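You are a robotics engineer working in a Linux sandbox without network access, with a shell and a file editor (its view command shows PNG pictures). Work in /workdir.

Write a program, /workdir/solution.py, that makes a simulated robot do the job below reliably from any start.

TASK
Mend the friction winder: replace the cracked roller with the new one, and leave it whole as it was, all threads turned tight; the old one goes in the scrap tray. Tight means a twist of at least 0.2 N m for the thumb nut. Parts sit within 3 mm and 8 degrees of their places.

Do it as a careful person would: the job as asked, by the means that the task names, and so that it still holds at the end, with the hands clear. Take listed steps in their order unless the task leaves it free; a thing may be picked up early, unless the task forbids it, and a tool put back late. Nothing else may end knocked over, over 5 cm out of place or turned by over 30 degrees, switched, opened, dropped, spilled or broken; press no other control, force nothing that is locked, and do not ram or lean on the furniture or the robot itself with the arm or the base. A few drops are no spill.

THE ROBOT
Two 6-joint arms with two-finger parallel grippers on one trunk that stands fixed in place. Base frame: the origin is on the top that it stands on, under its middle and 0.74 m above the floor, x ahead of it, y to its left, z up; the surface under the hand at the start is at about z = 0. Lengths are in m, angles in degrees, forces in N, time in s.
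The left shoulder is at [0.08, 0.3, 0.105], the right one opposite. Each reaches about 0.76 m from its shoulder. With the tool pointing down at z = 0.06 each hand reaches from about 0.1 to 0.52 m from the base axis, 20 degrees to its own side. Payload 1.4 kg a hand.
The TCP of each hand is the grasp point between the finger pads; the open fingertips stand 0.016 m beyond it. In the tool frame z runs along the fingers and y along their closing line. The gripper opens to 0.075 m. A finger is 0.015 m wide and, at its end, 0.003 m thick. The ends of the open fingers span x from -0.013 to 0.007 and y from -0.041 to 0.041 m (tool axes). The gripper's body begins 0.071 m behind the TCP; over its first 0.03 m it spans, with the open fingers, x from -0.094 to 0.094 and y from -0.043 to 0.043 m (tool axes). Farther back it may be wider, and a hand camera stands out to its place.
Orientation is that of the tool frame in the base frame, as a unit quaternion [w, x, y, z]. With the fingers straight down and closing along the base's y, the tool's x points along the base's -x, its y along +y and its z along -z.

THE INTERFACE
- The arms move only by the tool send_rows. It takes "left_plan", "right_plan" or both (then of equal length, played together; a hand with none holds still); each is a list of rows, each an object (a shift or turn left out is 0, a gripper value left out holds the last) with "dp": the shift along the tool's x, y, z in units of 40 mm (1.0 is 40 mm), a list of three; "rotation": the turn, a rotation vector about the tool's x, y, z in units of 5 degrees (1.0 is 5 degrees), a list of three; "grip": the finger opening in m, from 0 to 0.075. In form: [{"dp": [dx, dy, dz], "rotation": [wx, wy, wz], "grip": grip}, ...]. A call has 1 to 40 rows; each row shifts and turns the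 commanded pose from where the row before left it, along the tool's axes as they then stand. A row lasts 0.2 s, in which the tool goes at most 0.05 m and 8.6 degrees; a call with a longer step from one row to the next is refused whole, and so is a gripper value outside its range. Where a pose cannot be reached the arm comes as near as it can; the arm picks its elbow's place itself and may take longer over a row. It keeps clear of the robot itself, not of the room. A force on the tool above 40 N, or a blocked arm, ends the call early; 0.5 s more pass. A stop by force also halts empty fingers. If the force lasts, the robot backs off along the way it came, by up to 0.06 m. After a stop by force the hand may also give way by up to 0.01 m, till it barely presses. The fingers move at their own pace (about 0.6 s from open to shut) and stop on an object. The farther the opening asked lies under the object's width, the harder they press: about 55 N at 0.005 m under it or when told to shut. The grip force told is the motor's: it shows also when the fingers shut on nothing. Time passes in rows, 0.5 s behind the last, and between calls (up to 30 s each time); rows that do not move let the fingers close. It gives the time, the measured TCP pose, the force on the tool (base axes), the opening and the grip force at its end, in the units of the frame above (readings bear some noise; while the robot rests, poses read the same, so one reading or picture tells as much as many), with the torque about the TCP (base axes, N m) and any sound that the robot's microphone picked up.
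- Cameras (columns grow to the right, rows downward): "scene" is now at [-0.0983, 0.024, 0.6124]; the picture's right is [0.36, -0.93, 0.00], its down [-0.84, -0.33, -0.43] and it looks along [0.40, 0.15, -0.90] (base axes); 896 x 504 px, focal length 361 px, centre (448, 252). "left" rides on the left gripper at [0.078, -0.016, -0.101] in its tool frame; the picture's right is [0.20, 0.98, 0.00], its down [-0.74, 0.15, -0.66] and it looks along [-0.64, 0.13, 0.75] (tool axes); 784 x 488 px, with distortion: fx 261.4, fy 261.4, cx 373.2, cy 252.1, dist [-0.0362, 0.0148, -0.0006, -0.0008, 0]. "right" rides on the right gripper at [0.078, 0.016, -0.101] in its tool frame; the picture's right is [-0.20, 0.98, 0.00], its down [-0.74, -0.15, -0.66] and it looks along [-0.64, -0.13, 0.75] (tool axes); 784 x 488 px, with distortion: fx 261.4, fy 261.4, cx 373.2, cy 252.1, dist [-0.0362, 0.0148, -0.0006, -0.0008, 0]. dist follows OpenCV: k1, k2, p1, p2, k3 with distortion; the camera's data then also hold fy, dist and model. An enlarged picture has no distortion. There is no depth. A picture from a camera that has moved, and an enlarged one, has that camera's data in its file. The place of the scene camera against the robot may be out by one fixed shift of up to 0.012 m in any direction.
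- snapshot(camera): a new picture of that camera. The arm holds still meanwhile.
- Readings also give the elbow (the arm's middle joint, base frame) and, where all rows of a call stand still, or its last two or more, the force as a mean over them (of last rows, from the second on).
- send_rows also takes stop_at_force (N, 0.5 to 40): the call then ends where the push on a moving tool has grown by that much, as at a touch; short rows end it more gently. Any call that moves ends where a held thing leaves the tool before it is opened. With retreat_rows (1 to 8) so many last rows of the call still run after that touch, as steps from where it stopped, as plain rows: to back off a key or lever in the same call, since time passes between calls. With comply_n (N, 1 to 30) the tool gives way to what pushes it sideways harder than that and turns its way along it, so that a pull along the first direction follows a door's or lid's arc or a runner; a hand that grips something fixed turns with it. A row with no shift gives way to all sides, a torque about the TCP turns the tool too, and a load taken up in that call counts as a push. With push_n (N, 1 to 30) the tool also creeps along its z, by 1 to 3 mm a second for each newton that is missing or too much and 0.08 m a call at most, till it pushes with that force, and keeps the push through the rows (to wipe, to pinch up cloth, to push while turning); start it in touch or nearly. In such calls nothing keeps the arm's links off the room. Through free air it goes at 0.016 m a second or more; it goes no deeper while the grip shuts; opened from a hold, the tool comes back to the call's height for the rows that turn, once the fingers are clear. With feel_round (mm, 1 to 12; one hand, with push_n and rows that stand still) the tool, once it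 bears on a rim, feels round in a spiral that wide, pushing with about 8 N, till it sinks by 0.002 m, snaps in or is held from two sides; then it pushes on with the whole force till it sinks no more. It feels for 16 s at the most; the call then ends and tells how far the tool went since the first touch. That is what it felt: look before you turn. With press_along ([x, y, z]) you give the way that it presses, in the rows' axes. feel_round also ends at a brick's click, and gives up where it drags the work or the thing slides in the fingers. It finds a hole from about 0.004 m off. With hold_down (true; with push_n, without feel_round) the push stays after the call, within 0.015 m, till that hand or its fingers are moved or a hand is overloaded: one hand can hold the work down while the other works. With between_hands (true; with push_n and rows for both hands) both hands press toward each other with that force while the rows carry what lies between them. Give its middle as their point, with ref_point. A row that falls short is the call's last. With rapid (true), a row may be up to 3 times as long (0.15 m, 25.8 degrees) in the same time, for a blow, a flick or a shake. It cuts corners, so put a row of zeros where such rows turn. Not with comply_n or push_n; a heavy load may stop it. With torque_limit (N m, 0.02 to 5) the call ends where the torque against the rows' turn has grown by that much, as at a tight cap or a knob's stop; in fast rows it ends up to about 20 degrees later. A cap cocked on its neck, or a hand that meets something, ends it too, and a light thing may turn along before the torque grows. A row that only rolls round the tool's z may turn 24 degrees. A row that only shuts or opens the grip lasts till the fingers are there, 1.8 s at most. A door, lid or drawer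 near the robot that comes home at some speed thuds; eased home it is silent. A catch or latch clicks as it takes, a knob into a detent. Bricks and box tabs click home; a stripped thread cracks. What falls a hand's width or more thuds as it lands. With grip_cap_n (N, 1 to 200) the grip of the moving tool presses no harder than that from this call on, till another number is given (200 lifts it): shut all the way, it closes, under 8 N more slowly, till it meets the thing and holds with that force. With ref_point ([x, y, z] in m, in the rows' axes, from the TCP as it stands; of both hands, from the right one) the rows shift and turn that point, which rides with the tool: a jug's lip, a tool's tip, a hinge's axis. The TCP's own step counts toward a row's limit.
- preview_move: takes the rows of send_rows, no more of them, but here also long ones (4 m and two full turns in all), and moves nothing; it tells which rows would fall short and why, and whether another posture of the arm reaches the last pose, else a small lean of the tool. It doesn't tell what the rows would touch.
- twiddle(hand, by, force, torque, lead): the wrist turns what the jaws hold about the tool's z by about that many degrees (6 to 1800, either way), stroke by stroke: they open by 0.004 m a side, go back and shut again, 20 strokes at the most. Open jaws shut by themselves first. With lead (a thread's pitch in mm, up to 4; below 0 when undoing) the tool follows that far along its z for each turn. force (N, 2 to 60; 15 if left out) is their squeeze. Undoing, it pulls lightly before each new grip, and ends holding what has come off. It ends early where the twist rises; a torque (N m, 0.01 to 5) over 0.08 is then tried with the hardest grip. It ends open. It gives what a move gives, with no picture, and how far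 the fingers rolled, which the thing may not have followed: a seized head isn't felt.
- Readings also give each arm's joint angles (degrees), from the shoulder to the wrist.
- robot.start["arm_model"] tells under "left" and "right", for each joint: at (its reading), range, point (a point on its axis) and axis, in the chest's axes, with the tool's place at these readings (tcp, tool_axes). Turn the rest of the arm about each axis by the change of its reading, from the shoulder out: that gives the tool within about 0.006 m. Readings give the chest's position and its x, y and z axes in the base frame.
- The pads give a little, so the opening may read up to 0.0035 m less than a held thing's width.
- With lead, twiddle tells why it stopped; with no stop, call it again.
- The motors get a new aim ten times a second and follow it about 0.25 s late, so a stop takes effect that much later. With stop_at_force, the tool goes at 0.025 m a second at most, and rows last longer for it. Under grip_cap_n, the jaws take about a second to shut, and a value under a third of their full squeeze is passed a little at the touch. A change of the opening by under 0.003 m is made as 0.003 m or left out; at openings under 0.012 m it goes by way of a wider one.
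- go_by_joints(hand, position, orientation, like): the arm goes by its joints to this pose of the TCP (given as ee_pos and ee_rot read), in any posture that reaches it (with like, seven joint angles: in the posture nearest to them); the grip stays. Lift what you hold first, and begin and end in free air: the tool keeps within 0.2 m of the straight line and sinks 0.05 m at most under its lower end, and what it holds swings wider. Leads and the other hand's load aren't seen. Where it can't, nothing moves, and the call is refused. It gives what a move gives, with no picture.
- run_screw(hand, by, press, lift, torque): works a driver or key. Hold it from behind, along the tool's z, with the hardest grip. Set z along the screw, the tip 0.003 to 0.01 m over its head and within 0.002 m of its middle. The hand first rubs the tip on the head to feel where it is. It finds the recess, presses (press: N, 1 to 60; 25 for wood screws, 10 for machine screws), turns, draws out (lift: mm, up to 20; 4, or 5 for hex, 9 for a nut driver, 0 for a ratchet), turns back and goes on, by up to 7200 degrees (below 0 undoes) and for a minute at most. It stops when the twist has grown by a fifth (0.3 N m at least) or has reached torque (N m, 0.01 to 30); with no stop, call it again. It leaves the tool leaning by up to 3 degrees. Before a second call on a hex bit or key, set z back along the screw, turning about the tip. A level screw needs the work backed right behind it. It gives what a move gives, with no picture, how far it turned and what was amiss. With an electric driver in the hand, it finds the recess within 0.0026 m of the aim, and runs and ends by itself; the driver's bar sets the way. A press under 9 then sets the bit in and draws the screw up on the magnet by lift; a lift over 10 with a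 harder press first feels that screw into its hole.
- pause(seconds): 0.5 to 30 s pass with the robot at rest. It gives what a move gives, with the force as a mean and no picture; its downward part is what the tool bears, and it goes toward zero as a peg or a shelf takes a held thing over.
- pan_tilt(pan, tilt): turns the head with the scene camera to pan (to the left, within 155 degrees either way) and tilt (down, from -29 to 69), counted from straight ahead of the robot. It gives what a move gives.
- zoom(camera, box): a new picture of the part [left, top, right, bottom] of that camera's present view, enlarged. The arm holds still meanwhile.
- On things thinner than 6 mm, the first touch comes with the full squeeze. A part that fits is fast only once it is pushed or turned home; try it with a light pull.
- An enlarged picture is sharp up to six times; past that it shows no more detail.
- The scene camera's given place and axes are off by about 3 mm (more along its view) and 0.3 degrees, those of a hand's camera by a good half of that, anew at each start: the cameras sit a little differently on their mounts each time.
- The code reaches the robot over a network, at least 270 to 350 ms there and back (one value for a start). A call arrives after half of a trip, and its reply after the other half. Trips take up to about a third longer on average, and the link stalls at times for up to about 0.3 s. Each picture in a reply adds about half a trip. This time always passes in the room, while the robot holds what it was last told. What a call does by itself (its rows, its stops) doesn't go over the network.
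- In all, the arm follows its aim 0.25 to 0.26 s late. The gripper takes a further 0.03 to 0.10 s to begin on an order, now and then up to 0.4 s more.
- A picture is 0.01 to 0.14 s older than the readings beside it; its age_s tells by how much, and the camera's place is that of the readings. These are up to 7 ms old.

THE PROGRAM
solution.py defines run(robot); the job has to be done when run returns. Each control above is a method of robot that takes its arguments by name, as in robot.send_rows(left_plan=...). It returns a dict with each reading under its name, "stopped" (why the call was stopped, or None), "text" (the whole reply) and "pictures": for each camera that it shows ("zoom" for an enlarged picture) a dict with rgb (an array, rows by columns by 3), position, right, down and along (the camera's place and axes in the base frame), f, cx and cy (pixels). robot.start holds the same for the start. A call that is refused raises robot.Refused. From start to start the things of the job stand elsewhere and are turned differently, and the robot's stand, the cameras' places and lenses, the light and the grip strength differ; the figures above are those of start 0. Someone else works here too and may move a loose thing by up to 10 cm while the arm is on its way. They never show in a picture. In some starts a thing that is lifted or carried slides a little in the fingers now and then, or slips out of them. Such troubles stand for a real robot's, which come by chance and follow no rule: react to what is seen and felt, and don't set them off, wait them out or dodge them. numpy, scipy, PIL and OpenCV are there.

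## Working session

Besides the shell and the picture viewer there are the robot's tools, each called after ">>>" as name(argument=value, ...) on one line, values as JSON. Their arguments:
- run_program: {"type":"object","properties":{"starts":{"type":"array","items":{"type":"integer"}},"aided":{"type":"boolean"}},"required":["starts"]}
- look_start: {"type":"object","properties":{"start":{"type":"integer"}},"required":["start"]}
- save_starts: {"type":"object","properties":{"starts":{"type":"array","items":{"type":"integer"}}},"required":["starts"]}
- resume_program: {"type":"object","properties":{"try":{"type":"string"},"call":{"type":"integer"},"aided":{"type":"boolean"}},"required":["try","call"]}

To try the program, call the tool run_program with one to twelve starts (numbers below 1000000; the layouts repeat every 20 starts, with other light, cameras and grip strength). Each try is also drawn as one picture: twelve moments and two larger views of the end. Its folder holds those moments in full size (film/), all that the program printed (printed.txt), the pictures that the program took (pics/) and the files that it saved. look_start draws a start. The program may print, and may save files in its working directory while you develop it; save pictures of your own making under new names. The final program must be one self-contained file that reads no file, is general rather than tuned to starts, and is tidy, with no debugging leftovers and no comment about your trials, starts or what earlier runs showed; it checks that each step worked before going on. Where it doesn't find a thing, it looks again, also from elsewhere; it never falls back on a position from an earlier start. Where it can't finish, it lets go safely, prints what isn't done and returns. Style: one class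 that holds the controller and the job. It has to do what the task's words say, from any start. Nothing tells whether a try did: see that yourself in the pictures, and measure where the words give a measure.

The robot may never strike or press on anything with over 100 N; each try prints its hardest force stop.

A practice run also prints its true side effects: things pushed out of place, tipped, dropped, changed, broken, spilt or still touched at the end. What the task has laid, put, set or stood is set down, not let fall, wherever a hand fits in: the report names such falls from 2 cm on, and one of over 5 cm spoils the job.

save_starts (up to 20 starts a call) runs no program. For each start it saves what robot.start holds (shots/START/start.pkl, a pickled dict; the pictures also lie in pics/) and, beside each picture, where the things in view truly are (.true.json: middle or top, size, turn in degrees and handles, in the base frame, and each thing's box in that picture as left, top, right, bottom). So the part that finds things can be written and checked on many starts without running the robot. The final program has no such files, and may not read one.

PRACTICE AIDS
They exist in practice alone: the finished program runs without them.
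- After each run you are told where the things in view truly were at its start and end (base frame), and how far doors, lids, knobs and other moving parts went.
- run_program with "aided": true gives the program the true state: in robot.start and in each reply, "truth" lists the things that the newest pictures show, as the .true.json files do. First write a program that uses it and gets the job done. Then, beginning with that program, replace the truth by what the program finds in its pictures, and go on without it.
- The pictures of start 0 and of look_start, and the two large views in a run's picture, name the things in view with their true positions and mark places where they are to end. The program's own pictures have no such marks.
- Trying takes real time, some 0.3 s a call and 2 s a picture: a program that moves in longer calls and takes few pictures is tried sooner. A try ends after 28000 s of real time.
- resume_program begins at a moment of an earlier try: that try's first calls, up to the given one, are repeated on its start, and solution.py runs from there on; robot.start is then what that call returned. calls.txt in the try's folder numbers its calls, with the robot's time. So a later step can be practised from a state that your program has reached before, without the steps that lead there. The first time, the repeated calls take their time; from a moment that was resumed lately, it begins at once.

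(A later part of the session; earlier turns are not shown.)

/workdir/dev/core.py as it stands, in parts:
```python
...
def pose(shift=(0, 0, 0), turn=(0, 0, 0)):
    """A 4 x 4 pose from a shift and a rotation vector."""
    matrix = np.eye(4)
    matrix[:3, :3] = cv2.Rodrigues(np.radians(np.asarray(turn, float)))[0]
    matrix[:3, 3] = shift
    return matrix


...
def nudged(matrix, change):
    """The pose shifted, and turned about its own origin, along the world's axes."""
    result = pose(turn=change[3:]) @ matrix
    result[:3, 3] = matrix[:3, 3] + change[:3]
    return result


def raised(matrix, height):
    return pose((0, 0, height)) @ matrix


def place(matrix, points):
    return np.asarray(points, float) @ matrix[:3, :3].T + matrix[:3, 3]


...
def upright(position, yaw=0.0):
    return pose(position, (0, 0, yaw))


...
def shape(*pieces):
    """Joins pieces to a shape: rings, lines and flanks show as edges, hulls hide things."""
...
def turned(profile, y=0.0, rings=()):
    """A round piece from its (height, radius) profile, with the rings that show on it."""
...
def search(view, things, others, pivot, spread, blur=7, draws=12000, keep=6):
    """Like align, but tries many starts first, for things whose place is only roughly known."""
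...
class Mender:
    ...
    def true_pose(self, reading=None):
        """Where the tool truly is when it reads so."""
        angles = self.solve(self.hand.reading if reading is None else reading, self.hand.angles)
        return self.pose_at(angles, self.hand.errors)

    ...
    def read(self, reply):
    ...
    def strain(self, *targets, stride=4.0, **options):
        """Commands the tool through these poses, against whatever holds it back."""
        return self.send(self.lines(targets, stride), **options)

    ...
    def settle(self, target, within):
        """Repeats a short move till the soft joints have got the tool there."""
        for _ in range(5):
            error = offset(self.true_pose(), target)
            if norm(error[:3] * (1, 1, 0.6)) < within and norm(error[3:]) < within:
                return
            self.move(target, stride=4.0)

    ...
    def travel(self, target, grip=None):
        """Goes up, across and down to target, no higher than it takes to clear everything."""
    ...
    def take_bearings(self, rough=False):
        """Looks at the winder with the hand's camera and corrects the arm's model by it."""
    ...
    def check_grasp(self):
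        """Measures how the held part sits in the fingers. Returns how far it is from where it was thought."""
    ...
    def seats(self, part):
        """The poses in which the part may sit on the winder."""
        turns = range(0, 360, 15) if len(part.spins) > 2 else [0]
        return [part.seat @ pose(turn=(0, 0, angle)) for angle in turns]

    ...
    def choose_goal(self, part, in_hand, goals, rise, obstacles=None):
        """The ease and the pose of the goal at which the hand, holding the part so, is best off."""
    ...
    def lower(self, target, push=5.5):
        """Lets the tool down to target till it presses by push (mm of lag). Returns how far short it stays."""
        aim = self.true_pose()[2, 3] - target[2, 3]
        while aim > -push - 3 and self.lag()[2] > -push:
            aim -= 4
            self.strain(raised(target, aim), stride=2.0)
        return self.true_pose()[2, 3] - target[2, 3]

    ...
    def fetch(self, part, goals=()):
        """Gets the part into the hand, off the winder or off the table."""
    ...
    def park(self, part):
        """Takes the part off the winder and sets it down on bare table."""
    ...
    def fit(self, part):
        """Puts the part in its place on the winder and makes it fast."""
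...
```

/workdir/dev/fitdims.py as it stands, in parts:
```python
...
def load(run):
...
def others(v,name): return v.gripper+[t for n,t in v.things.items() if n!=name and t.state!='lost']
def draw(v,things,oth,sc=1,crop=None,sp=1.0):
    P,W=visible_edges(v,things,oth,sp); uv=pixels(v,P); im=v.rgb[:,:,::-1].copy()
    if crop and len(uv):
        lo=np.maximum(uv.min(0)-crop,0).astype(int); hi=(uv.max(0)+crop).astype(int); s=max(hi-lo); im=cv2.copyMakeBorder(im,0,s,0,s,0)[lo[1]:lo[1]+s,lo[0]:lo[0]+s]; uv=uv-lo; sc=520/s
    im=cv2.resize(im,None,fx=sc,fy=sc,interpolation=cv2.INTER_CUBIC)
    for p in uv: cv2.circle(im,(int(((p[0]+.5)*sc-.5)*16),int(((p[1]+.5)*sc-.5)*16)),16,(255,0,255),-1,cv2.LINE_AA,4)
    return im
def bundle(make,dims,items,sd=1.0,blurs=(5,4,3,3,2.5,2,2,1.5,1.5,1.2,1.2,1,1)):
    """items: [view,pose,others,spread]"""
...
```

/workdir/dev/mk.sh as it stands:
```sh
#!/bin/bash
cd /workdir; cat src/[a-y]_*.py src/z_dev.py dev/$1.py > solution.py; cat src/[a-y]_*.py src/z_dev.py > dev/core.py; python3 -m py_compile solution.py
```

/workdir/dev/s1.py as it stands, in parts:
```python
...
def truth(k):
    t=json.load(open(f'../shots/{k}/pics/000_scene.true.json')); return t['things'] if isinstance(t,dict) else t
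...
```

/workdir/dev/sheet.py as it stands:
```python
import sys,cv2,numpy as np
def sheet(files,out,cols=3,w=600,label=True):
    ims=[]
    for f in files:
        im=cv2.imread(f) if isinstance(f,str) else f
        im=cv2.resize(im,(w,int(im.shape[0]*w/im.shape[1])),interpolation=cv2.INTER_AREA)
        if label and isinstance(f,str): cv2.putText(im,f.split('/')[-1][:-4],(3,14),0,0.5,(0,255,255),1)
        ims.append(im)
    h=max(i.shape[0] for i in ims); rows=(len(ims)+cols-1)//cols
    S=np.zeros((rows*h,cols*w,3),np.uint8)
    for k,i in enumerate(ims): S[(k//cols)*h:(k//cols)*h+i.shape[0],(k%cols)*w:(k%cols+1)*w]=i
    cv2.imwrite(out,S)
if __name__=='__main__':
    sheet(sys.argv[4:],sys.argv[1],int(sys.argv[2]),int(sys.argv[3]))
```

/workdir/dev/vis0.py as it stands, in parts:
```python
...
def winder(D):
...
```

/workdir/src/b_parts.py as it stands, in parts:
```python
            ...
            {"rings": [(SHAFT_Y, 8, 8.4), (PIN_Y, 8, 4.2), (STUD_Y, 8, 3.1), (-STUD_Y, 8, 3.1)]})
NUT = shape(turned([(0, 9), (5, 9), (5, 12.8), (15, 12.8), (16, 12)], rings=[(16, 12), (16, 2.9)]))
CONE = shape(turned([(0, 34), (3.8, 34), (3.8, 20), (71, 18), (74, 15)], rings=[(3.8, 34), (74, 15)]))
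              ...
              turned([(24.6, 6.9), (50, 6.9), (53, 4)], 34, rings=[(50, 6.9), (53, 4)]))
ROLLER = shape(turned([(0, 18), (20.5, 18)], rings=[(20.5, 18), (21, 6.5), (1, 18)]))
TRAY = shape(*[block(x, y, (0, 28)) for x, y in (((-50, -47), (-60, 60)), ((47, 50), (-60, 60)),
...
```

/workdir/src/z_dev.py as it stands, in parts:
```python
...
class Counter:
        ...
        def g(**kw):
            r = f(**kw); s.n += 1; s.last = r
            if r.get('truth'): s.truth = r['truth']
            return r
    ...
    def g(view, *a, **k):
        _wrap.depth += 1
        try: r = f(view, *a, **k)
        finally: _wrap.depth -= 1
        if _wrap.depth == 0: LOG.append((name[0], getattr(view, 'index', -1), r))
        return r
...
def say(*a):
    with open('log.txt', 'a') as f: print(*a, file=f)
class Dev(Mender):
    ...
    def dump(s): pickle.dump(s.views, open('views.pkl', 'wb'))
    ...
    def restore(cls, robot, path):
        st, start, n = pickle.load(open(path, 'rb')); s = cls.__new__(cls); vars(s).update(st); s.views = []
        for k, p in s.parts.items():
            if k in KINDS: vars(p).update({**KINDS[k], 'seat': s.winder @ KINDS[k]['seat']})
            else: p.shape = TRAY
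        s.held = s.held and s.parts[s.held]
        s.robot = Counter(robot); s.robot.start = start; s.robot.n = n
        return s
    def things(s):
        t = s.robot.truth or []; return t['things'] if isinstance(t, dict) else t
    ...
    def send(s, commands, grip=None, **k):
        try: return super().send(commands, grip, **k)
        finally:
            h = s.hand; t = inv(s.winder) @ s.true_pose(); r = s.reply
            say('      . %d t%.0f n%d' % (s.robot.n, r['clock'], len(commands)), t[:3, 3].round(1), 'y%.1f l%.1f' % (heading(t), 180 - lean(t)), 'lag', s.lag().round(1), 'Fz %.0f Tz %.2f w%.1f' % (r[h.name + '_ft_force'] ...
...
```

View /tmp/s.png

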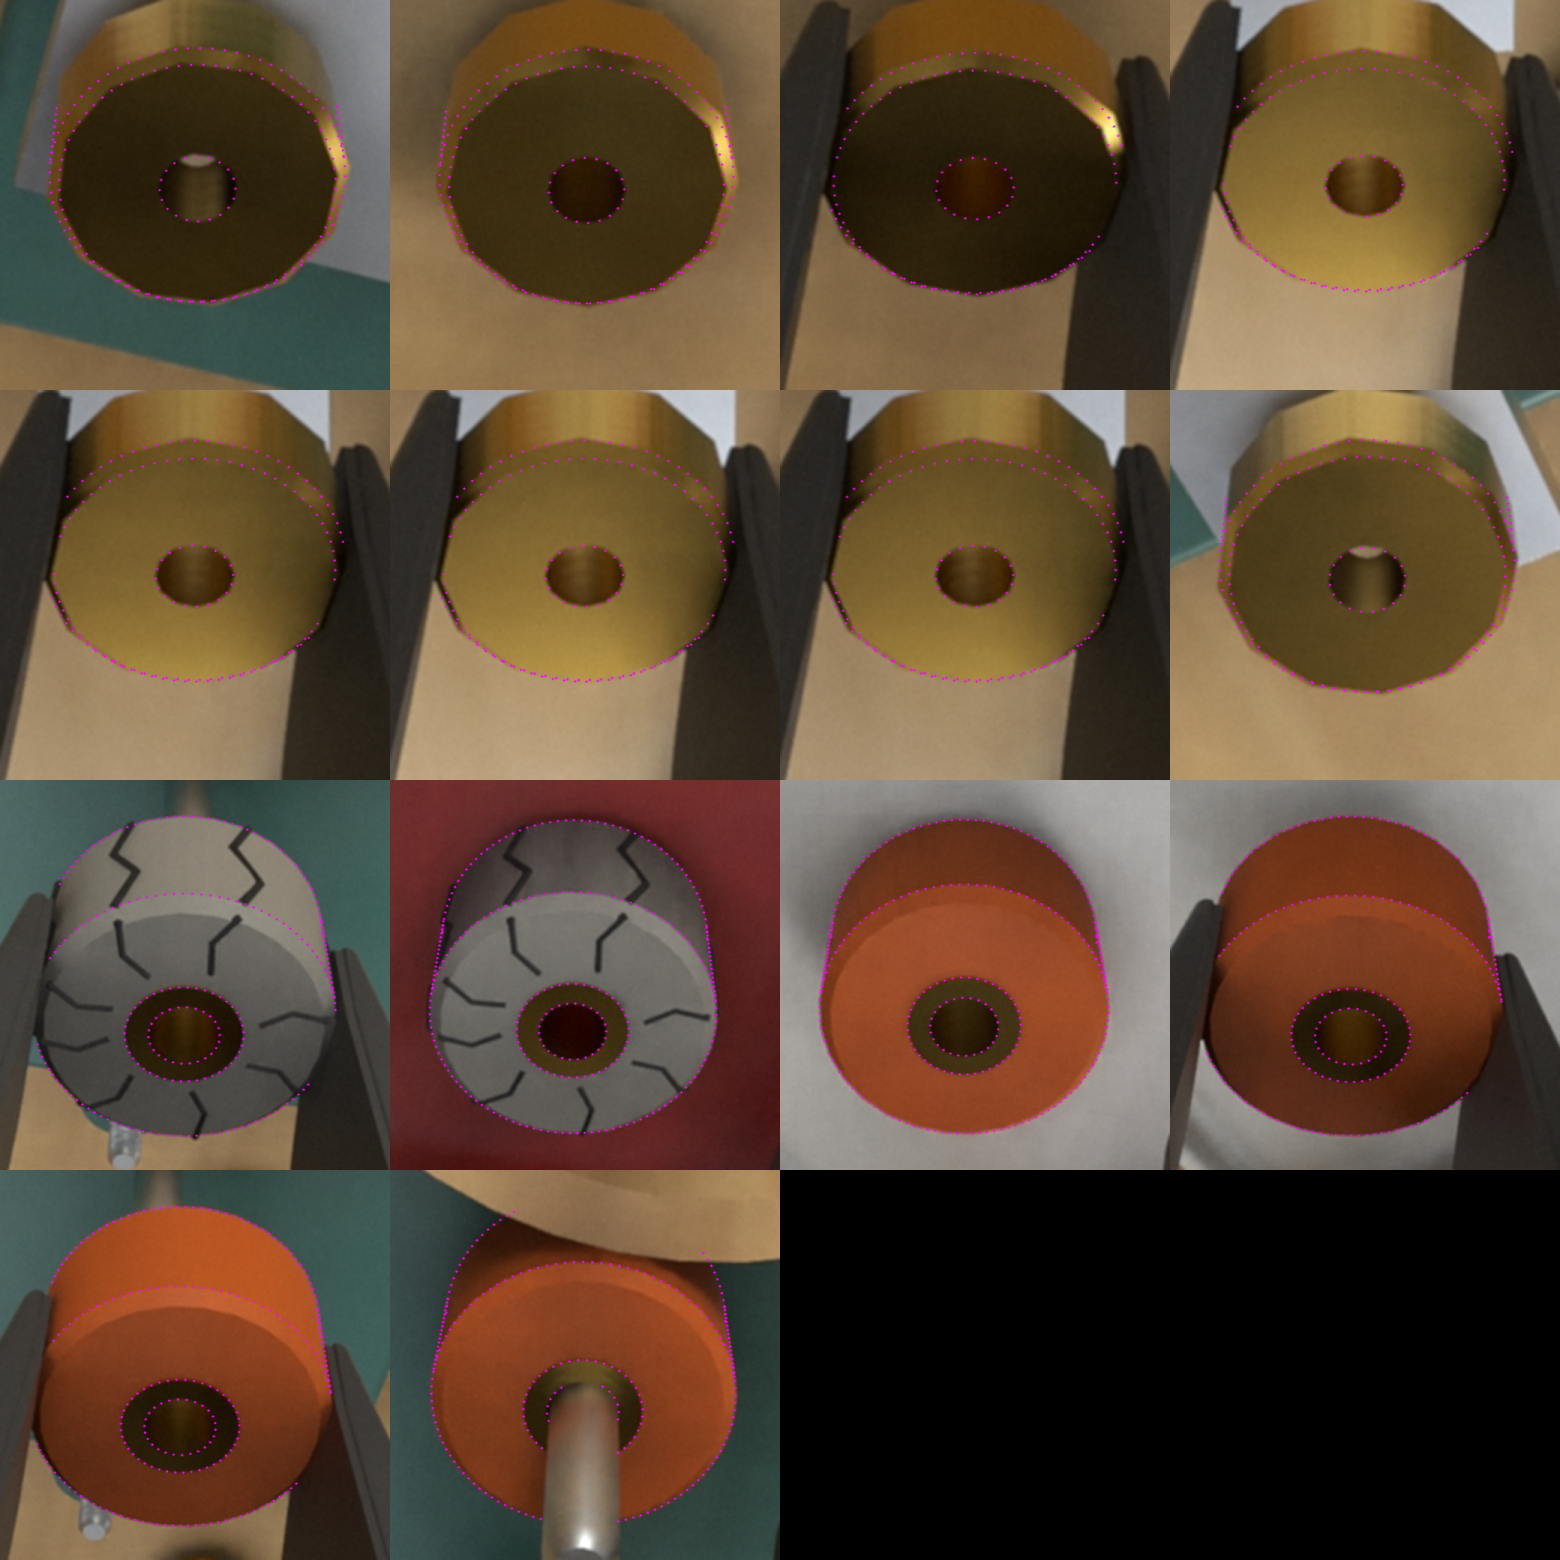

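```bash
cd /workdir; sed -n '244,318p' runs/021_start0/log.txt | cut -c1-190; for r in 0 16; do awk '/unscrew/{n=0} / n23 /{n++} /draw_off.*nut/{print $0,n}' runs/020_start$r/log.txt; done; grep -B8 "draw_off cone-end" runs/020_start0/log.txt | cut -c1-150
```

```text
  take_bearings True a v42 0.34 n644 [ 1.8  1.5 -3.1 -0.9 -2.1 -0.5] s v42 0.79 n650 [-2.5  1.7 -0.  -0.1 -0.2 -0. ] 
  locate crank-end nut True s v43 0.58 n78 [ 0.3 -0.9 -0.9 -0.1 -0.1 -0. ] est [ 22.3 168.9   5.4] lean 0.1 err [ 1.4  0.3 -2.6] true tilt 0
      . 550 t995 n3 [ 22.1 168.2  25.1] y-0.4 l0.1 lag [ 0.1  0.7 -0.2  0.1 -0.2  0.2] Fz 1 Tz 0.02 w39.4 
      . 551 t996 n3 [ 22.1 168.6  16.5] y-0.3 l0.3 lag [0.2 0.3 0.4 0.1 0.2 0.1] Fz 2 Tz 0.03 w39.4 
      . 552 t998 n2 [ 22.  168.9  16.6] y-0.3 l0.4 lag [ 0.1 -0.3 -0.1 -0.1  0.1  0. ] Fz 2 Tz -0.02 w24.3 
      . 553 t999 n2 [ 20.2 168.8  26.8] y-0.2 l0.2 lag [ 1.8  0.2  4.8  0.  -0.6 -0. ] Fz -2 Tz -0.02 w24.3 
 check_grasp  a v44 0.52 n60 [-0.2  0.3 -0.3 -0.2  0.1  0. ] s v44 0.52 n62 [ 1.3  0.1 -2.1 -0.5  1.7  0. ] est [ 20.6 169.   15.8] lean 0.4 err [ 0.6  0.3 -2.2] true tilt 0
 screw_on crank-end nut
  put_on crank-end nut
      . 555 t1004 n18 [  0.2 102.7  88.8] y75.0 l0.6 lag [-0.1 -1.5 -3.7 -0.2  0.1 -0. ] Fz 0 Tz -0.04 w24.3 
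   take_bearings True a v45 0.93 n541 [ 1.9  0.   0.1  0.1 -0.1  0.1] 
   check_grasp  a v46 0.47 n61 [ 0.1 -0.2 -0.4  0.1  0.   0. ] s v46 0.42 n60 [ 1.3 -0.4 -1.6 -0.1 -5.1  0. ] est [  0.6 104.4  78.4] lean 0.2 err [ 0.8  1.4 -1.6] true tilt 0
      . 558 t1007 n3 [  0.9 101.9  79.9] y75.2 l0.7 lag [-1.  -0.5 -1.3 -0.   0.5 -0.2] Fz 1 Tz -0.01 w24.3 
      . 559 t1008 n1 [  0.  101.4  78.5] y74.8 l0.6 lag [-0.1  0.1  0.2 -0.2 -0.   0.2] Fz 0 Tz 0.06 w24.3 
   lower
      . 560 t1010 n3 [ -0.1 101.3  74.6] y75.0 l0.3 lag [ 0.1  0.1 -0.1  0.2 -0.3 -0.1] Fz -0 Tz 0.01 w24.3 
      . 561 t1011 n2 [  0.3 101.2  73.3] y74.9 l0.2 lag [-0.3  0.2 -2.8  0.2 -0.2  0. ] Fz 3 Tz 0.01 w24.3 
      . 562 t1012 n2 [  0.2 100.9  73.1] y74.9 l0.2 lag [-0.3  0.4 -6.6  0.3  0.1  0. ] Fz 8 Tz 0.00 w24.3 
      . 563 t1018 n23 [  1.5 103.7  72.5] y-104.7 l0.7 lag [-1.7 -1.1 -5.  -0.5  0.6 -0.4] Fz 6 Tz 0.05 w24.3 
  comes_off
      . 564 t1019 n4 [  2.  103.2  79.2] y-104.5 l0.6 lag [-0.5  0.5  2.3 -0.  -0.2 -0.2] Fz -1 Tz -0.05 w24.3 
  put_on crank-end nut
      . 565 t1026 n29 [-0.8 99.5 85. ] y74.8 l0.3 lag [ 0.8  1.9 -0.3  0.3 -0.4  0.2] Fz 2 Tz -0.01 w24.3 
   take_bearings True a v47 0.92 n546 [-1.5 -0.1  0.3 -0.   0.  -0.2] 
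   check_grasp  a v48 0.48 n62 [ 0.3 -0.  -0.4  0.1  0.  -0. ] s v48 0.43 n64 [ 2.  -0.4 -2.1 -0.3 -4.4 -0. ] est [-1.1 98.1 75.5] lean 0.6 err [ 0.2  1.1 -1.5] true tilt 0
      . 568 t1029 n2 [  0.8 102.1  77.4] y75.2 l0.2 lag [-0.7 -0.3  0.9  0.5  0.2 -0.2] Fz 2 Tz 0.04 w24.3 
      . 569 t1030 n1 [  0.2 101.8  76.7] y74.9 l0.6 lag [-0.1 -0.   1.6 -0.1  0.   0.1] Fz -0 Tz 0.00 w24.3 
      . 570 t1031 n1 [ -0.6 101.5  77.9] y74.9 l0.7 lag [ 0.7  0.3  0.4 -0.2 -0.2  0.1] Fz -3 Tz -0.04 w24.3 
      . 571 t1032 n1 [ -0.2 101.9  78.3] y75.0 l0.6 lag [ 0.3 -0.1 -0.  -0.1 -0.2 -0. ] Fz -2 Tz 0.03 w24.3 
   lower
      . 572 t1034 n3 [  1.6 101.9  76.9] y75.0 l0.6 lag [-1.6 -0.2 -2.6  0.   0.4 -0. ] Fz 1 Tz -0.01 w24.3 
      . 573 t1035 n2 [  1.4 102.1  73.6] y75.0 l0.7 lag [-1.4 -0.3 -3.3 -0.1  0.5 -0. ] Fz 2 Tz 0.00 w24.3 
      . 574 t1036 n2 [  1.3 102.   73.5] y75.0 l0.7 lag [-1.4 -0.3 -7.2 -0.1  0.5 -0. ] Fz 5 Tz 0.00 w24.3 
      . 575 t1042 n23 [ -0.1 103.2  73.1] y-104.5 l0.3 lag [-1.2 -1.6 -5.2 -0.2  0.3 -0.5] Fz 2 Tz 0.07 w24.3 
  comes_off
      . 576 t1043 n4 [  1.2 103.1  80.7] y-104.5 l0.3 lag [-1.3  0.   1.4  0.   0.   0. ] Fz -2 Tz 0.01 w24.3 
  put_on crank-end nut
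      . 577 t1050 n29 [ -0.3 100.8  86.7] y75.2 l0.6 lag [ 0.2  0.9 -2.4 -0.1  0.3 -0.2] Fz 1 Tz 0.00 w24.3 
   take_bearings True a v49 0.92 n541 [0.5 0.  0.  0.  0.1 0.1] 
   check_grasp  a v50 0.51 n62 [ 0.3 -0.1 -0.4  0.1  0.2 -0. ] s v50 0.47 n64 [ 1.4 -0.4 -1.5 -0.7 -4.5 -0. ] est [  0.4 100.7  77. ] lean 0.5 err [ 0.7  0.7 -1. ] true tilt 0
      . 580 t1053 n3 [  0.9 102.2  78.5] y75.2 l0.6 lag [-0.8 -0.2 -0.6  0.1  0.  -0.2] Fz 2 Tz 0.05 w24.3 
      . 581 t1054 n1 [  0.5 102.2  78.4] y74.9 l0.8 lag [-0.4 -0.2 -0.5 -0.1  0.   0.1] Fz 1 Tz 0.02 w24.3 
   lower
      . 582 t1056 n3 [ -0.4 102.7  74.3] y74.8 l0.7 lag [ 0.5 -0.6  0.1 -0.  -0.1  0.2] Fz 1 Tz -0.02 w24.3 
      . 583 t1057 n2 [ -0.1 102.4  73.4] y74.8 l0.8 lag [ 0.2 -0.4 -3.  -0.1  0.   0.2] Fz 4 Tz -0.02 w24.3 
      . 584 t1058 n2 [  0.  102.5  73.2] y74.7 l0.6 lag [ 0.  -0.5 -6.8  0.1 -0.   0.3] Fz 8 Tz 0.04 w24.3 
      . 585 t1063 n23 [  0.9 102.   73. ] y-104.7 l1.1 lag [-0.9 -1.  -5.2  0.4  0.5 -0.6] Fz 7 Tz 0.07 w24.3 
  comes_off
      . 586 t1065 n4 [ -0.1 102.8  78.1] y-105.0 l0.7 lag [ 1.  -0.8  3.9 -0.3 -0.4  0.3] Fz -1 Tz 0.02 w24.3 
  put_on crank-end nut
      . 587 t1072 n29 [  0.1 102.6  81.9] y74.8 l0.6 lag [ 0.  -0.5  2.   0.1 -0.   0.2] Fz 1 Tz -0.03 w24.3 
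   take_bearings True a v51 0.93 n527 [ 0.1 -0.1 -0.   0.  -0.1 -0. ] 
   check_grasp  a v52 0.51 n62 [ 0.2 -0.1 -0.3  0.1  0.4 -0. ] s v52 0.47 n67 [ 1.5 -0.4 -1.7 -0.2 -4.5 -0. ] est [  0.2 101.8  72.6] lean 0.7 err [ 0.4  0.8 -0.4] true tilt 0
      . 590 t1075 n2 [  0.6 102.4  77.9] y75.2 l1.0 lag [-0.5 -0.2 -0.2  0.1 -0.2 -0.2] Fz -1 Tz -0.06 w24.3 
   lower
      . 591 t1076 n2 [  0.6 102.8  73.3] y75.3 l1.1 lag [-0.5 -0.6  0.5 -0.   0.1 -0.3] Fz 0 Tz 0.04 w24.3 
      . 592 t1077 n2 [ -0.2 103.8  70.4] y75.2 l1.2 lag [ 0.2 -1.6 -0.6 -0.1  0.2 -0.2] Fz 3 Tz 0.03 w24.3 
      . 593 t1078 n2 [ -0.1 103.6  70.1] y75.2 l1.2 lag [ 0.1 -1.4 -4.2 -0.1  0.2 -0.2] Fz 9 Tz 0.00 w24.3 
      . 594 t1080 n2 [ -0.1 103.4  70. ] y75.2 l1.2 lag [ 0.1 -1.3 -8.1 -0.1  0.2 -0.2] Fz 10 Tz 0.02 w24.3 
      . 595 t1085 n23 [ -0.5 100.9  68.9] y-103.9 l1.5 lag [ 0.5 -0.7 -4.3  0.4  0.2 -0.9] Fz 4 Tz 0.05 w24.3 
  comes_off
      . 596 t1087 n4 [ -1.4 101.3  69.6] y-104.1 l1.4 lag [ 1.  -0.3  8.3 -0.2 -0.1  0.2] Fz -6 Tz 0.02 w24.3 
      . 597 t1088 n3 [ -0.4 101.1  69.4] y-104.1 l1.6 lag [-0.1 -0.2 -0.5  0.   0.2  0.2] Fz 1 Tz -0.03 w24.3 
      . 598 t1089 n1 [ -0.4 101.1  69.4] y-104.1 l1.6 lag [-0. -0.  0. -0. -0.  0.] Fz 1 Tz 0.03 w24.3 
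      . 599 t1091 n2 [ -0.2 101.4  69.5] y-104.1 l1.5 lag [-0.2 -0.3 -0.1 -0.1 -0.1 -0. ] Fz 1 Tz -0.03 w39.4 
      . 600 t1094 n14 [  2.  101.7  72.3] y74.8 l0.4 lag [-2.   0.2  0.7 -0.   0.4  0.2] Fz 0 Tz -0.01 w39.4 
  take_bearings True a v53 0.93 n519 [ 0.2 -0.  -0.2 -0.  -0.1  0.1] 
      . 602 t1096 n1 [  0.2 102.2  72.6] y74.9 l0.5 lag [-0.2 -0.4  0.3  0.1  0.5  0.1] Fz 1 Tz -0.02 w39.4 
      . 603 t1098 n2 [ -0.5 102.4  72.8] y75.1 l0.2 lag [ 0.7 -0.2 -0.2 -0.  -0.3 -0.2] Fz -0 Tz -0.03 w24.3 
      . 604 t1105 n23 [ -0.3 102.9  71.7] y-104.0 l0.9 lag [ 0.8 -1.7  0.7 -0.3 -0.6 -0.9] Fz -0 Tz 0.06 w24.3 
      . 605 t1106 n1 [ -0.5 103.6  71.8] y-104.0 l1.1 lag [ 0.2 -0.7 -0.1 -0.2 -0.1 -0. ] Fz 0 Tz -0.07 w24.3 
      . 606 t1107 n2 [ -0.4 103.6  71.7] y-104.0 l1.0 lag [ 0.1 -0.7 -0.  -0.1 -0.1 -0. ] Fz 0 Tz 0.01 w39.4 
      . 607 t1111 n14 [ -0.  102.3  72.5] y74.9 l0.4 lag [ 0.1 -0.5  0.   0.1 -0.4  0.1] Fz 1 Tz -0.01 w39.4 
  take_bearings True a v54 0.93 n518 [-0.4  0.1  0.  -0.   0.  -0.1] 
      . 609 t1113 n2 [ -0.6 101.8  72.8] y74.7 l0.2 lag [ 0.5  0.1 -0.3 -0.1  0.1  0.1] Fz -0 Tz -0.01 w24.3 
 draw_off crank-end nut 13
 draw_off cone-end nut 13
 draw_off crank-end nut 13
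 draw_off cone-end nut 14
      . 274 t526 n2 [  -0.9 -102.4   72.5] y27.9 l0.8 lag [ 0.3 -0.4  0.1  0.  -0.1  0.2] Fz -0 Tz 0.00 w39.4 
      . 275 t530 n14 [   1.2 -101.9   73.6] y-150.3 l0.3 lag [-1.2 -0.1 -0.1 -0.3  0.   0.3] Fz -0 Tz 0.00 w39.4 
  take_bearings True a v45 0.88 n695 [-0.  -0.   0.2  0.   0.   0. ] 
      . 277 t532 n1 [  -0.2 -101.9   74.1] y-150.3 l0.1 lag [ 0.1 -0.1 -0.6 -0.1 -0.   0.3] Fz 1 Tz 0.02 w39.4 
      . 278 t533 n2 [  -0.  -101.9   73.7] y-150.3 l0.1 lag [-0.1  0.   0.3  0.1  0.1  0. ] Fz 1 Tz -0.03 w24.3 
      . 279 t538 n23 [  -0.7 -102.9   73.7] y29.3 l0.1 lag [ 0.7  0.9  0.5 -0.   0.   0.5] Fz 1 Tz -0.02 w24.3 
  comes_off
      . 280 t540 n3 [  -2.1 -102.4   78. ] y29.3 l0.4 lag [ 1.5 -0.4  4.8 -0.2 -0.3 -0. ] Fz -1 Tz -0.03 w24.3 
 draw_off cone-end nut
```

```bash
cd /workdir; python3 - <<'EOF'
def sub(f,a,b):
    s=open(f).read(); assert s.count(a)==1,(f,a,s.count(a)); open(f,'w').write(s.replace(a,b))
sub('src/b_parts.py','NUT = shape(turned([(0, 9), (5, 9), (5, 12.8), (15, 12.8), (16, 12)], rings=[(16, 12), (16, 2.9)]))',
 'NUT = shape(turned([(0, 9), (5, 9), (5, 12.7), (14.8, 12.7), (16, 11.8)], rings=[(5, 12.7), (16, 11.8), (16, 3.25)]))')
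sub('src/b_parts.py','ROLLER = shape(turned([(0, 18), (20.5, 18)], rings=[(20.5, 18), (21, 6.5), (1, 18)]))',
 'ROLLER = shape(turned([(0, 16), (2, 18), (20, 18), (22, 16)], rings=[(2, 18), (20, 18), (22, 7), (22, 4.25)]))')
EOF
cat > dev/y5.py <<'EOF'
def run(robot):
    m=Dev.restore(robot,'/workdir/runs/020_start0/cp_open.pkl')
    try: body(m)
    except Exception: say(traceback.format_exc()); print(traceback.format_exc()[-300:])
    finally: m.dump()
def trials(m,part,goal,offs,push):
    m.travel(raised(goal@inv(part.in_hand),part.rise+9))
    for o in offs:
        m.take_bearings(); m.check_grasp(); tool=nudged(goal@inv(part.in_hand),np.array([o[0],o[1],0,0,0,o[2]]))
        say('TRIAL',o); m.settle(raised(tool,part.rise+3),0.8); say('short',m.lower(tool))
        t=time.time(); m.send([m.hand.command]*2,push_n=push,feel_round=4,press_along=(m.hand.command[:3,:3].T@(0,0,-1)).tolist()); say('real',time.time()-t, 'short',m.true_pose()[2,3]-tool[2,3])
        m.hand.command=m.hand.reading; m.send([m.hand.command]*2)
        m.take_bearings(); m.check_grasp()
        m.strain(raised(m.true_pose(),8),raised(m.true_pose(),tool[2,3]+part.rise+14-m.true_pose()[2,3])); m.hand.command=m.hand.reading
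def body(m):
    nut=m.parts['crank-end nut']; m.fetch(nut,m.seats(nut)); m.check_grasp()
    trials(m,nut,m.choose_goal(nut,nut.in_hand,m.seats(nut),15)[1],[(0,0,0),(2,0,0),(0,-2.5,0),(-3,1.5,0)],6)
    m.fetch=lambda *a:None; m.park(nut); del m.fetch
    bar=m.parts['bar']; m.fetch(bar,m.seats(bar)); m.check_grasp()
    trials(m,bar,bar.seat,[(1.5,0,0),(0,-2,0),(-1,1,1.8)],6)
EOF
dev/mk.sh y5; cd dev; python3 - <<'EOF'
from fitdims import *
V=load('020_start0')+load('021_start0')
def make(g): return shape(turned([(0,9),(g.z0,9),(g.z0,g.r),(14.8,g.r),(16,11.8)],rings=[(16,11.8),(16,3.25),(g.z0,g.r)]))
items=[[v,v.things[v.what[1]].pose,others(v,v.what[1]),np.array([2,2,2,.5,.5,1])] for v in V if getattr(v,'what',(0,0))[1] and 'nut' in v.what[1]]
for z in (4.5,6): bundle(make,dict(z0=z,r=12.7),items)
EOF
```

```text
{'z0': 5.64, 'r': 12.62}
sd [0.06 0.03]
scores [0.7  0.64 0.67 0.69 0.62 0.69 0.66 0.78 0.74 0.71 0.67 0.57 0.68 0.67 0.67 0.66 0.7 ]
{'z0': 5.65, 'r': 12.62}
sd [0.06 0.03]
scores [0.7  0.64 0.67 0.69 0.62 0.69 0.66 0.78 0.74 0.71 0.67 0.57 0.68 0.67 0.67 0.66 0.71]
```

>>> resume_program(try="020_start0", call=330, aided=true)

```text
start 0: the program ran to its end; ended at 881 s after 131 calls; force stops 0; side effects: winder bridge is still touched; picture: runs/022_start0/film.png
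truly, at the start (base frame, m): drive wheel middle [0.27, 0.17, 0.04], turned -90.0 degrees; new roller middle [0.205, 0.355, 0.015], turned -102.0 degrees; bridge bar middle [0.27, 0.14, 0.044], turned -90.0 degrees; thumb nut middle [0.27, 0.242, 0.056], turned -90.0 degrees; thumb nut middle [0.27, 0.038, 0.056], turned -90.0 degrees; winder crank middle [0.27, 0.184, 0.077], turned -90.0 degrees; yarn cone middle [0.27, 0.096, 0.086], turned -90.0 degrees; winder scrap top [0.236, -0.122, 0.004], turned -67.0 degrees; yellow t-shirt middle [0.428, -0.386, 0.032], its own corners (two of the hem, then the upper outer ends) [[0.349, -0.39, 0.001], [0.421, -0.382, 0.001], [0.477, -0.484, 0.001], [0.373, -0.309, 0.001]], the middle of its top edge [0.512, -0.408, 0.005], 20% lying open; leaflet middle [0.53, 0.368, 0.133], turned -90.0 degrees; winder base middle [0.27, 0.14, 0.032], turned -90.0 degrees; spares tray middle [0.205, 0.355, 0.006], turned -102.0 degrees; scrap tray middle [0.236, -0.122, 0.014], turned -67.0 degrees
truly, at the end (base frame, m): drive wheel middle [0.267, 0.169, 0.04], turned -89.0 degrees; new roller middle [0.205, 0.355, 0.015], turned -102.0 degrees; bridge bar middle [0.27, 0.138, 0.07], turned -88.0 degrees; thumb nut middle [0.284, 0.309, 0.008], turned 16.0 degrees; thumb nut middle [0.307, -0.027, 0.008], turned -16.0 degrees; winder crank middle [0.163, 0.212, 0.022], turned -89.0 degrees; yarn cone middle [0.152, 0.102, 0.037], turned -105.0 degrees; cracked roller middle [0.269, 0.096, 0.025], turned -89.0 degrees; winder scrap top [0.236, -0.122, 0.004], turned -67.0 degrees; winder base middle [0.268, 0.139, 0.032], turned -89.0 degrees; spares tray middle [0.205, 0.355, 0.006], turned -102.0 degrees; scrap tray middle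 [0.236, -0.122, 0.014], turned -67.0 degrees; leaflet middle [0.53, 0.368, 0.133], turned -90.0 degrees; yellow t-shirt middle [0.428, -0.386, 0.032], its own corners (two of the hem, then the upper outer ends) [[0.349, -0.39, 0.001], [0.421, -0.382, 0.001], [0.477, -0.484, 0.001], [0.373, -0.309, 0.001]], the middle of its top edge [0.512, -0.408, 0.005], 20% lying open
```

```bash
cd /workdir; grep -A1 "^short\|TRIAL\|^real\|check_grasp" runs/022_start0/log.txt | grep -v '^--\| n[0-9]* \[.*w2[0-9.]* $' | cut -c1-520; grep -B1 "^short" runs/022_start0/log.txt | grep '\. ' | cut -c1-140
```

```text
check_grasp  a v2 0.58 n82 [-0.7  0.3 -0.1 -0.2 -0.  -0. ] s v2 0.58 n82 [-0.8  0.3 -0.1 -0.3 -0.  -0. ] est [ 19.9 168.9  18.3] lean 0.4 err [1.  0.2 0.3] true tilt 0
check_grasp  a v4 0.60 n80 [-0.1  0.1  0.2 -0.2  0.1 -0. ] s v4 0.60 n80 [-0.2  0.1  0.3 -0.4  0.  -0. ] est [  1.9 102.5  76.8] lean 0.4 err [ 2.1 -0.5 -2.2] true tilt 1
TRIAL (0, 0, 0)
short 6.701950383507153
      . 349 t655 n2 [ -0.6 100.8  73.5] y-15.7 l1.0 lag [-0.7  0.9 -7.   0.5  0.8  0.5] Fz 10 Tz -0.08 w24.3 ['the left tool went since the first touch: [-0.0003, 0.0002, 0.0]']
real 60.29665756225586 short 6.3904206324200175
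check_grasp  a v6 0.59 n81 [ 0.1 -0.  -0.1 -0.1  0.  -0. ] s v6 0.58 n82 [ 0.2 -0.  -0.2 -0.1  0.1  0. ] est [  0.3 100.4  63.1] lean 1.0 err [ 1.5 -0.6 -1.9] true tilt 1
check_grasp  a v8 0.56 n81 [ 0. -0. -0. -0.  0. -0.] s v8 0.56 n82 [ 0.1 -0.  -0.1 -0.1  0.1  0. ] est [ 2.1 99.8 66.8] lean 0.4 err [ 1.4 -0.2 -1.2] true tilt 1
TRIAL (2, 0, 0)
short 3.8091230194862646
      . 362 t686 n2 [  1.3 102.   70.3] y-15.4 l1.3 lag [-0.6 -0.2 -7.2  0.1  1.4  0.2] Fz 10 Tz -0.02 w24.3 ['the left tool went since the first touch: [-0.0002, 0.0, -0.0002]']
real 63.16222310066223 short 3.328368222645821
check_grasp  a v10 0.67 n82 [-0.1 -0.   0.1 -0.1  0.4 -0. ] s v10 0.67 n82 [-0.1 -0.   0.1 -0.2  0.5  0. ] est [  2.  101.8  60.1] lean 1.0 err [ 2.2 -0.2 -1.9] true tilt 0
check_grasp  a v12 0.57 n82 [ 0.   0.  -0.  -0.1 -0.1  0. ] s v12 0.57 n82 [ 0.   0.  -0.  -0.1 -0.1 -0. ] est [  2.5 101.9  67.9] lean 0.7 err [ 1.7 -0.1 -2.1] true tilt 0
TRIAL (0, -2.5, 0)
short 6.831901562742615
      . 374 t716 n2 [-0.4 99.3 73.6] y-15.2 l1.6 lag [-0.9  0.1 -6.3  0.5  1.  -0. ] Fz 9 Tz -0.06 w24.3 ['the left tool went since the first touch: [-0.0003, 0.0, 0.0]']
real 59.59691762924194 short 6.525484847088251
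check_grasp  a v14 0.57 n82 [ 0.1 -0.  -0.1 -0.  -0.   0. ] s v14 0.57 n82 [ 0.2 -0.1 -0.2 -0.   0.1  0. ] est [-0.3 99.4 63.2] lean 0.9 err [ 2.  -0.7 -1.8] true tilt 1
check_grasp  a v16 0.57 n82 [ 0. -0. -0.  0. -0.  0.] s v16 0.56 n82 [ 0.1 -0.  -0.1  0.  -0.   0. ] est [-0.6 99.5 67.7] lean 0.5 err [ 1.7 -0.6 -1.3] true tilt 1
TRIAL (-3, 1.5, 0)
short 6.523958904050787
      . 388 t748 n2 [ -4.  103.6  73.3] y-15.4 l1.7 lag [-0.1 -0.3 -5.7  1.   0.1  0.2] Fz 8 Tz -0.02 w24.3 ['the left tool went since the first touch: [0.0001, 0.0003, 0.0]']
real 62.916749000549316 short 6.390672634065979
check_grasp  a v18 0.57 n82 [-0.1  0.   0.1 -0.  -0.2  0. ] s v18 0.57 n82 [-0.1  0.1  0.2 -0.  -0.2 -0. ] est [ -3.5 103.1  63.2] lean 1.1 err [ 1.7 -1.  -1.8] true tilt 2
 check_grasp  a v19 0.59 n82 [-0.1 -0.   0.  -0.  -0.1  0. ] s v19 0.59 n82 [-0.1  0.   0.  -0.1 -0.2  0. ] est [ -3.4 103.9  68.6] lean 1.0 err [ 1.8 -0.2 -1.4] true tilt 2
 check_grasp  a v20 0.63 n82 [-0.1  0.   0.1 -0.1 -0.3  0. ] s v20 0.63 n82 [-0.1  0.   0.1 -0.2 -0.4 -0. ] est [ 20.9 171.4  27.9] lean 0.9 err [ 1.9  0.7 -1.1] true tilt 1
 set_down crank-end nut
check_grasp  a v24 0.93 n312 [-0.9 -0.2  0.3 -0.1 -0.2  0. ] est [131.6 -12.8  12.5] lean 0.8 err [-0.2  0.5  1.5] true tilt 1
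check_grasp  a v26 0.96 n311 [-0.1  0.1  0.1 -0.1 -0.1  0. ] est [ 0.2 -0.1 80.4] lean 0.6 err [ 0.2 -0.1  0.4] true tilt 1
TRIAL (1.5, 0, 0)
short -0.07525881713868898
      . 429 t822 n2 [ 1.6 -1.3 55.9] y-89.6 l1.4 lag [ 0.1 -1.6 -7.7  1.6  1.1 -0.5] Fz 6 Tz -0.07 w29.4 ['the left tool went since the first touch: [0.0002, 0.0003, -0.0005]']
real 53.05609488487244 short -0.9383940121571186
check_grasp  a v28 0.90 n279 [-0.  -0.  -0.6 -0.2  1.6  0.2] est [ 0.4  0.7 44.4] lean 1.1 err [-0.6 -0.3  0.4] true tilt 1
check_grasp  a v30 0.91 n311 [ 0.  -0.   0.1 -0.1 -0.   0. ] est [-0.2  0.7 67.5] lean 1.0 err [-0.2 -0.3  0.5] true tilt 1
TRIAL (0, -2, 0)
short 25.21121401482513
      . 442 t842 n2 [ 0.5 -3.6 56. ] y-89.6 l2.4 lag [ 0.  0.  0.  0. -0.  0.] Fz -0 Tz 0.02 w29.4 ['the left tool went since the first touch: [-0.0012, 0.001, -0.026]', 'stopped in row 2 (left hand): it sank and bears again, or is held from two sides; the commanded pose is now the measured one']
real 17.314284801483154 short -0.29913674606410723
check_grasp  a v32 0.88 n275 [ 0.1  0.  -0.3 -0.   1.  -0. ] est [ 0.2 -0.2 44.4] lean 0.7 err [ 0.2 -0.2  0.4] true tilt 0
check_grasp  a v34 0.91 n310 [-0.2  0.   0.1 -0.   0.   0. ] est [ 1.2 -1.2 77.9] lean 0.5 err [ 0.2 -0.2 -0.1] true tilt 0
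TRIAL (-1, 1, 1.8)
short 16.187129373634704
      . 457 t876 n2 [ 0.8 -1.9 71.7] y-88.4 l2.7 lag [-1.6  0.5 -7.9  0.5  0.2  0.3] Fz 8 Tz -0.01 w29.4 ['the left tool went since the first touch: [0.0, 0.0004, -0.0005]']
real 47.489566802978516 short 15.617920343571726
check_grasp  a v36 0.90 n310 [-0.  -0.  -0.5 -0.1  0.5  0.2] est [-0.2  0.4 61.1] lean 0.1 err [-0.2 -0.6  0.1] true tilt 0
      . 348 t638 n2 [ -0.7 100.   73.8] y-15.5 l0.4 lag [-0.6  1.7 -7.3  0.1  0.2  0.3] Fz 6 Tz -0.03 w24.3 
      . 361 t669 n2 [  1.6 102.3  70.8] y-15.2 l0.6 lag [-0.8 -0.5 -7.6  0.  -0.1  0. ] Fz 5 Tz -0.05 w24.3 
      . 373 t699 n2 [-0.6 98.5 73.9] y-15.3 l0.8 lag [-0.7  0.9 -6.6  0.1  0.2  0.1] Fz 7 Tz -0.02 w24.3 
      . 387 t731 n3 [ -4.  103.6  73.4] y-15.2 l0.7 lag [-0.2 -0.3 -5.9 -0.   0.3 -0. ] Fz 8 Tz 0.00 w24.3 
      . 428 t805 n3 [ 1.  -1.9 56.7] y-89.6 l0.5 lag [ 0.6 -1.  -8.6  0.5  0.7 -0.5] Fz 2 Tz -0.05 w29.4 
      . 441 t836 n2 [ 1.5 -5.3 81.5] y-89.7 l1.0 lag [-1.2  0.7 -8.2 -0.1  0.4 -0.1] Fz 4 Tz 0.01 w29.4 
      . 456 t859 n3 [ 0.7 -2.4 72.3] y-88.5 l2.4 lag [-1.5  1.  -8.5  0.3  0.3  0.4] Fz 7 Tz -0.04 w29.4 
```

```bash
cd /workdir/dev; cat > u8.py <<'EOF'
from fitdims import *
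V=load('022_start0'); v=V[10]; t=v.things['crank-end nut']
est=v.fits[-1][1].motion@t.pose if 0 else t.pose
true=v.winder@pose((0,101.8,54))
print(inv(v.winder)@est, v.f, v.size)
ims=[draw(v,[SimpleNamespace(shape=NUT,pose=p)],v.gripper,sp=.5) for p in (est,true)]
v=V[9]; ims.append(draw(v,[t for t in v.things.values() if t.state=='seated'],v.gripper+[v.things['crank-end nut']]))
v=V[12]; ims.append(draw(v,[t for t in v.things.values() if t.state=='seated'],v.gripper+[v.things['crank-end nut']]))
sheet(ims,'/tmp/s.png',2,784)
EOF
python3 u8.py
```

```text
[[  0.    -1.    -0.02   2.04]
 [  1.     0.    -0.   101.81]
 [  0.    -0.02   1.    52.2 ]
 [  0.     0.     0.     1.  ]] 778.6 (784, 488)
```

View /tmp/s.png

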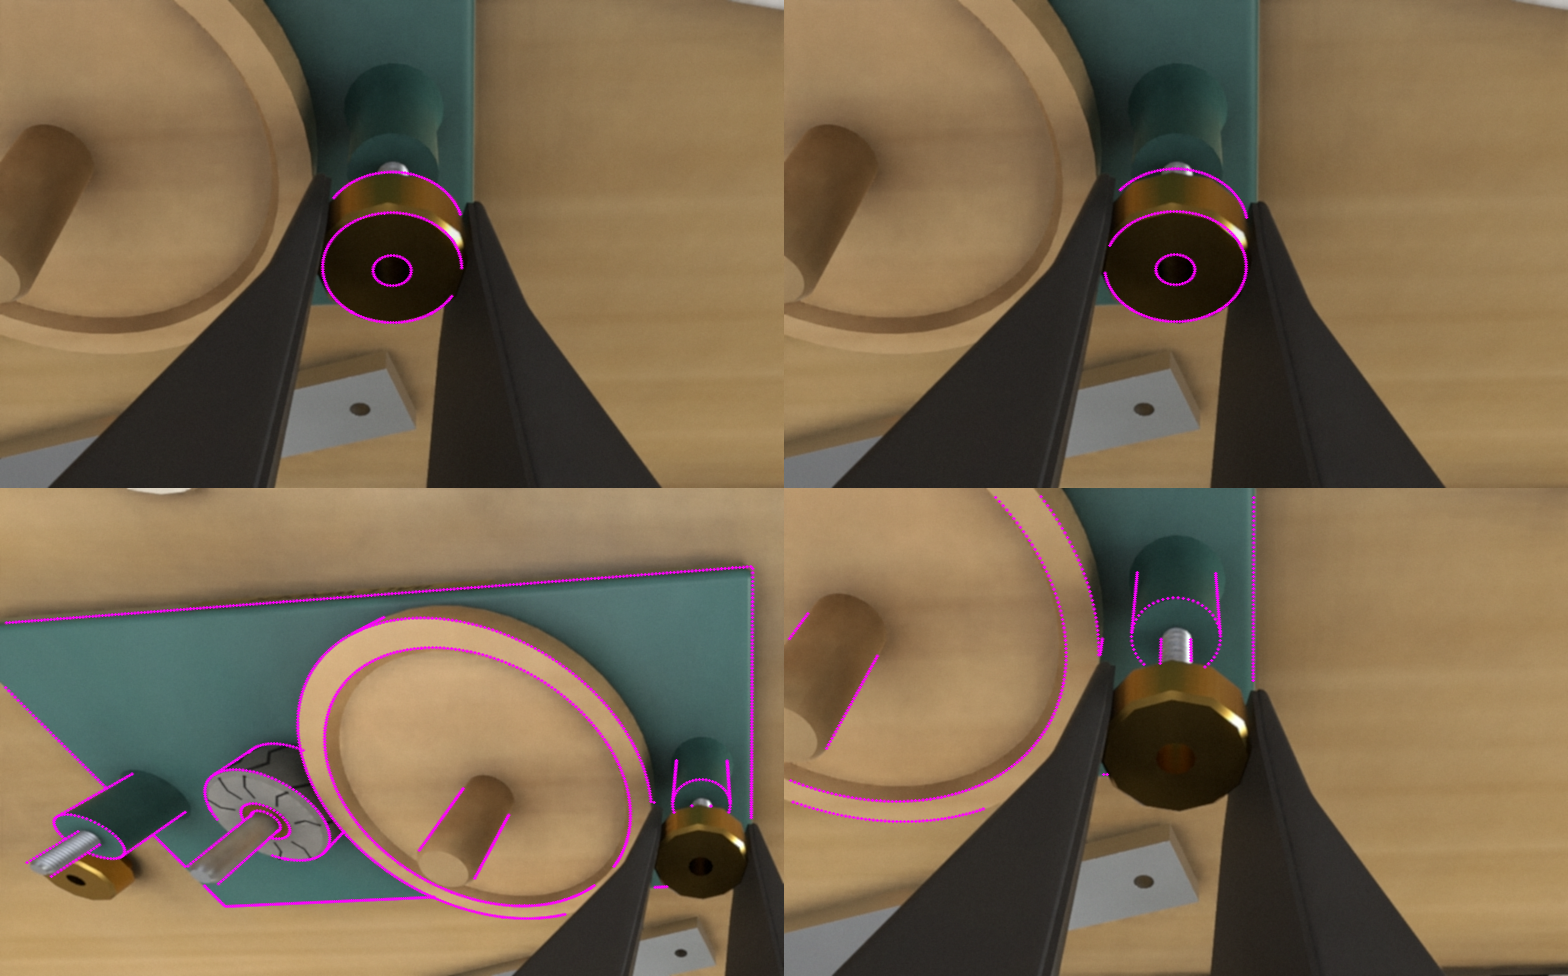

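```bash
cd /workdir/dev; cat > u9.py <<'EOF'
from fitdims import *
V=load('020_start0')+load('020_start16')+load('021_start0')+load('022_start0')
items=[]
for v in V:
    T=v.truth['things'] if isinstance(v.truth,dict) else v.truth
    w=getattr(v,'what',(0,0))
    if not(w[1] and 'nut' in w[1]): continue
    t=v.things[w[1]]; loc=inv(v.winder)@t.pose
    b=[o for o in T if o['name']=='winder base']; n=[o for o in T if o['name']=='thumb nut']
    if not b or abs(loc[0,3])>12: continue
    W=upright((*(np.array(b[0]['centre'])*1000)[:2],0),b[0]['yaw']+90)
    c=min((place(inv(W),np.array(o['centre'])*1000) for o in n),key=lambda c:norm(c-loc[:3,3]))
    if v.run=='022_start0' and v.index==10: c=np.array([0,101.8,62])
    p=t.pose.copy(); p[:3,3]=place(v.winder,c)-p[:3,2]*8
    items.append([v,p,others(v,w[1]),np.array([.5,.5,.15,.7,.7,1])])
print(len(items))
def make(g): return shape(turned([(0,9),(g.z0,9),(g.z0,g.r),(14.8,g.r),(16,g.rt)],rings=[(16,g.rt),(16,g.rh),(g.z0,g.r)]))
for it in items: it[3]=np.array([.03,.03,.01,.7,.7,1])*(1,1,1,1,1,1); 
for it in items: it[3]=np.array([.6,.6,.02,.7,.7,1])
form,poses,ch=bundle(make,dict(z0=6,r=12.5,rt=11.6,rh=3.2),items,blurs=(3,2.5,2,2,1.5,1.5,1.2,1.2,1,1,1))
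print(ch[:,:3].mean(0),ch[:,:3].std(0))
for f in (NUT,form):
  E=[]
  for it,p in zip(items,poses):
    v=it[0]; fit=search(v,[SimpleNamespace(shape=f,pose=p)],it[2],v.tool@pose((0,0,11)),np.array([4,1,4,1.5,8,1.5]),draws=3000); E.append([*fit.change,fit.score])
  print(np.mean(E,0),np.std(E,0))
EOF
python3 u9.py
```

```text
22
{'z0': 5.67, 'r': 12.61, 'rt': 11.8, 'rh': 3.26}
sd [0.06 0.03 0.01 0.02]
scores [0.68 0.63 0.73 0.75 0.66 0.74 0.74 0.7  0.67 0.67 0.66 0.64 0.7  0.6  0.6  0.59 0.67 0.59 0.59 0.6  0.6  0.63]
[-0.17 -0.18  0.  ] [0.52 0.4  0.  ]
[-1.15  0.22  1.35 -0.13 -1.3   0.    0.64] [0.46 0.09 0.51 0.14 0.35 0.01 0.06]
[ 0.07 -0.01 -0.08  0.02  0.11 -0.    0.67] [0.29 0.07 0.43 0.15 0.3  0.01 0.06]
```

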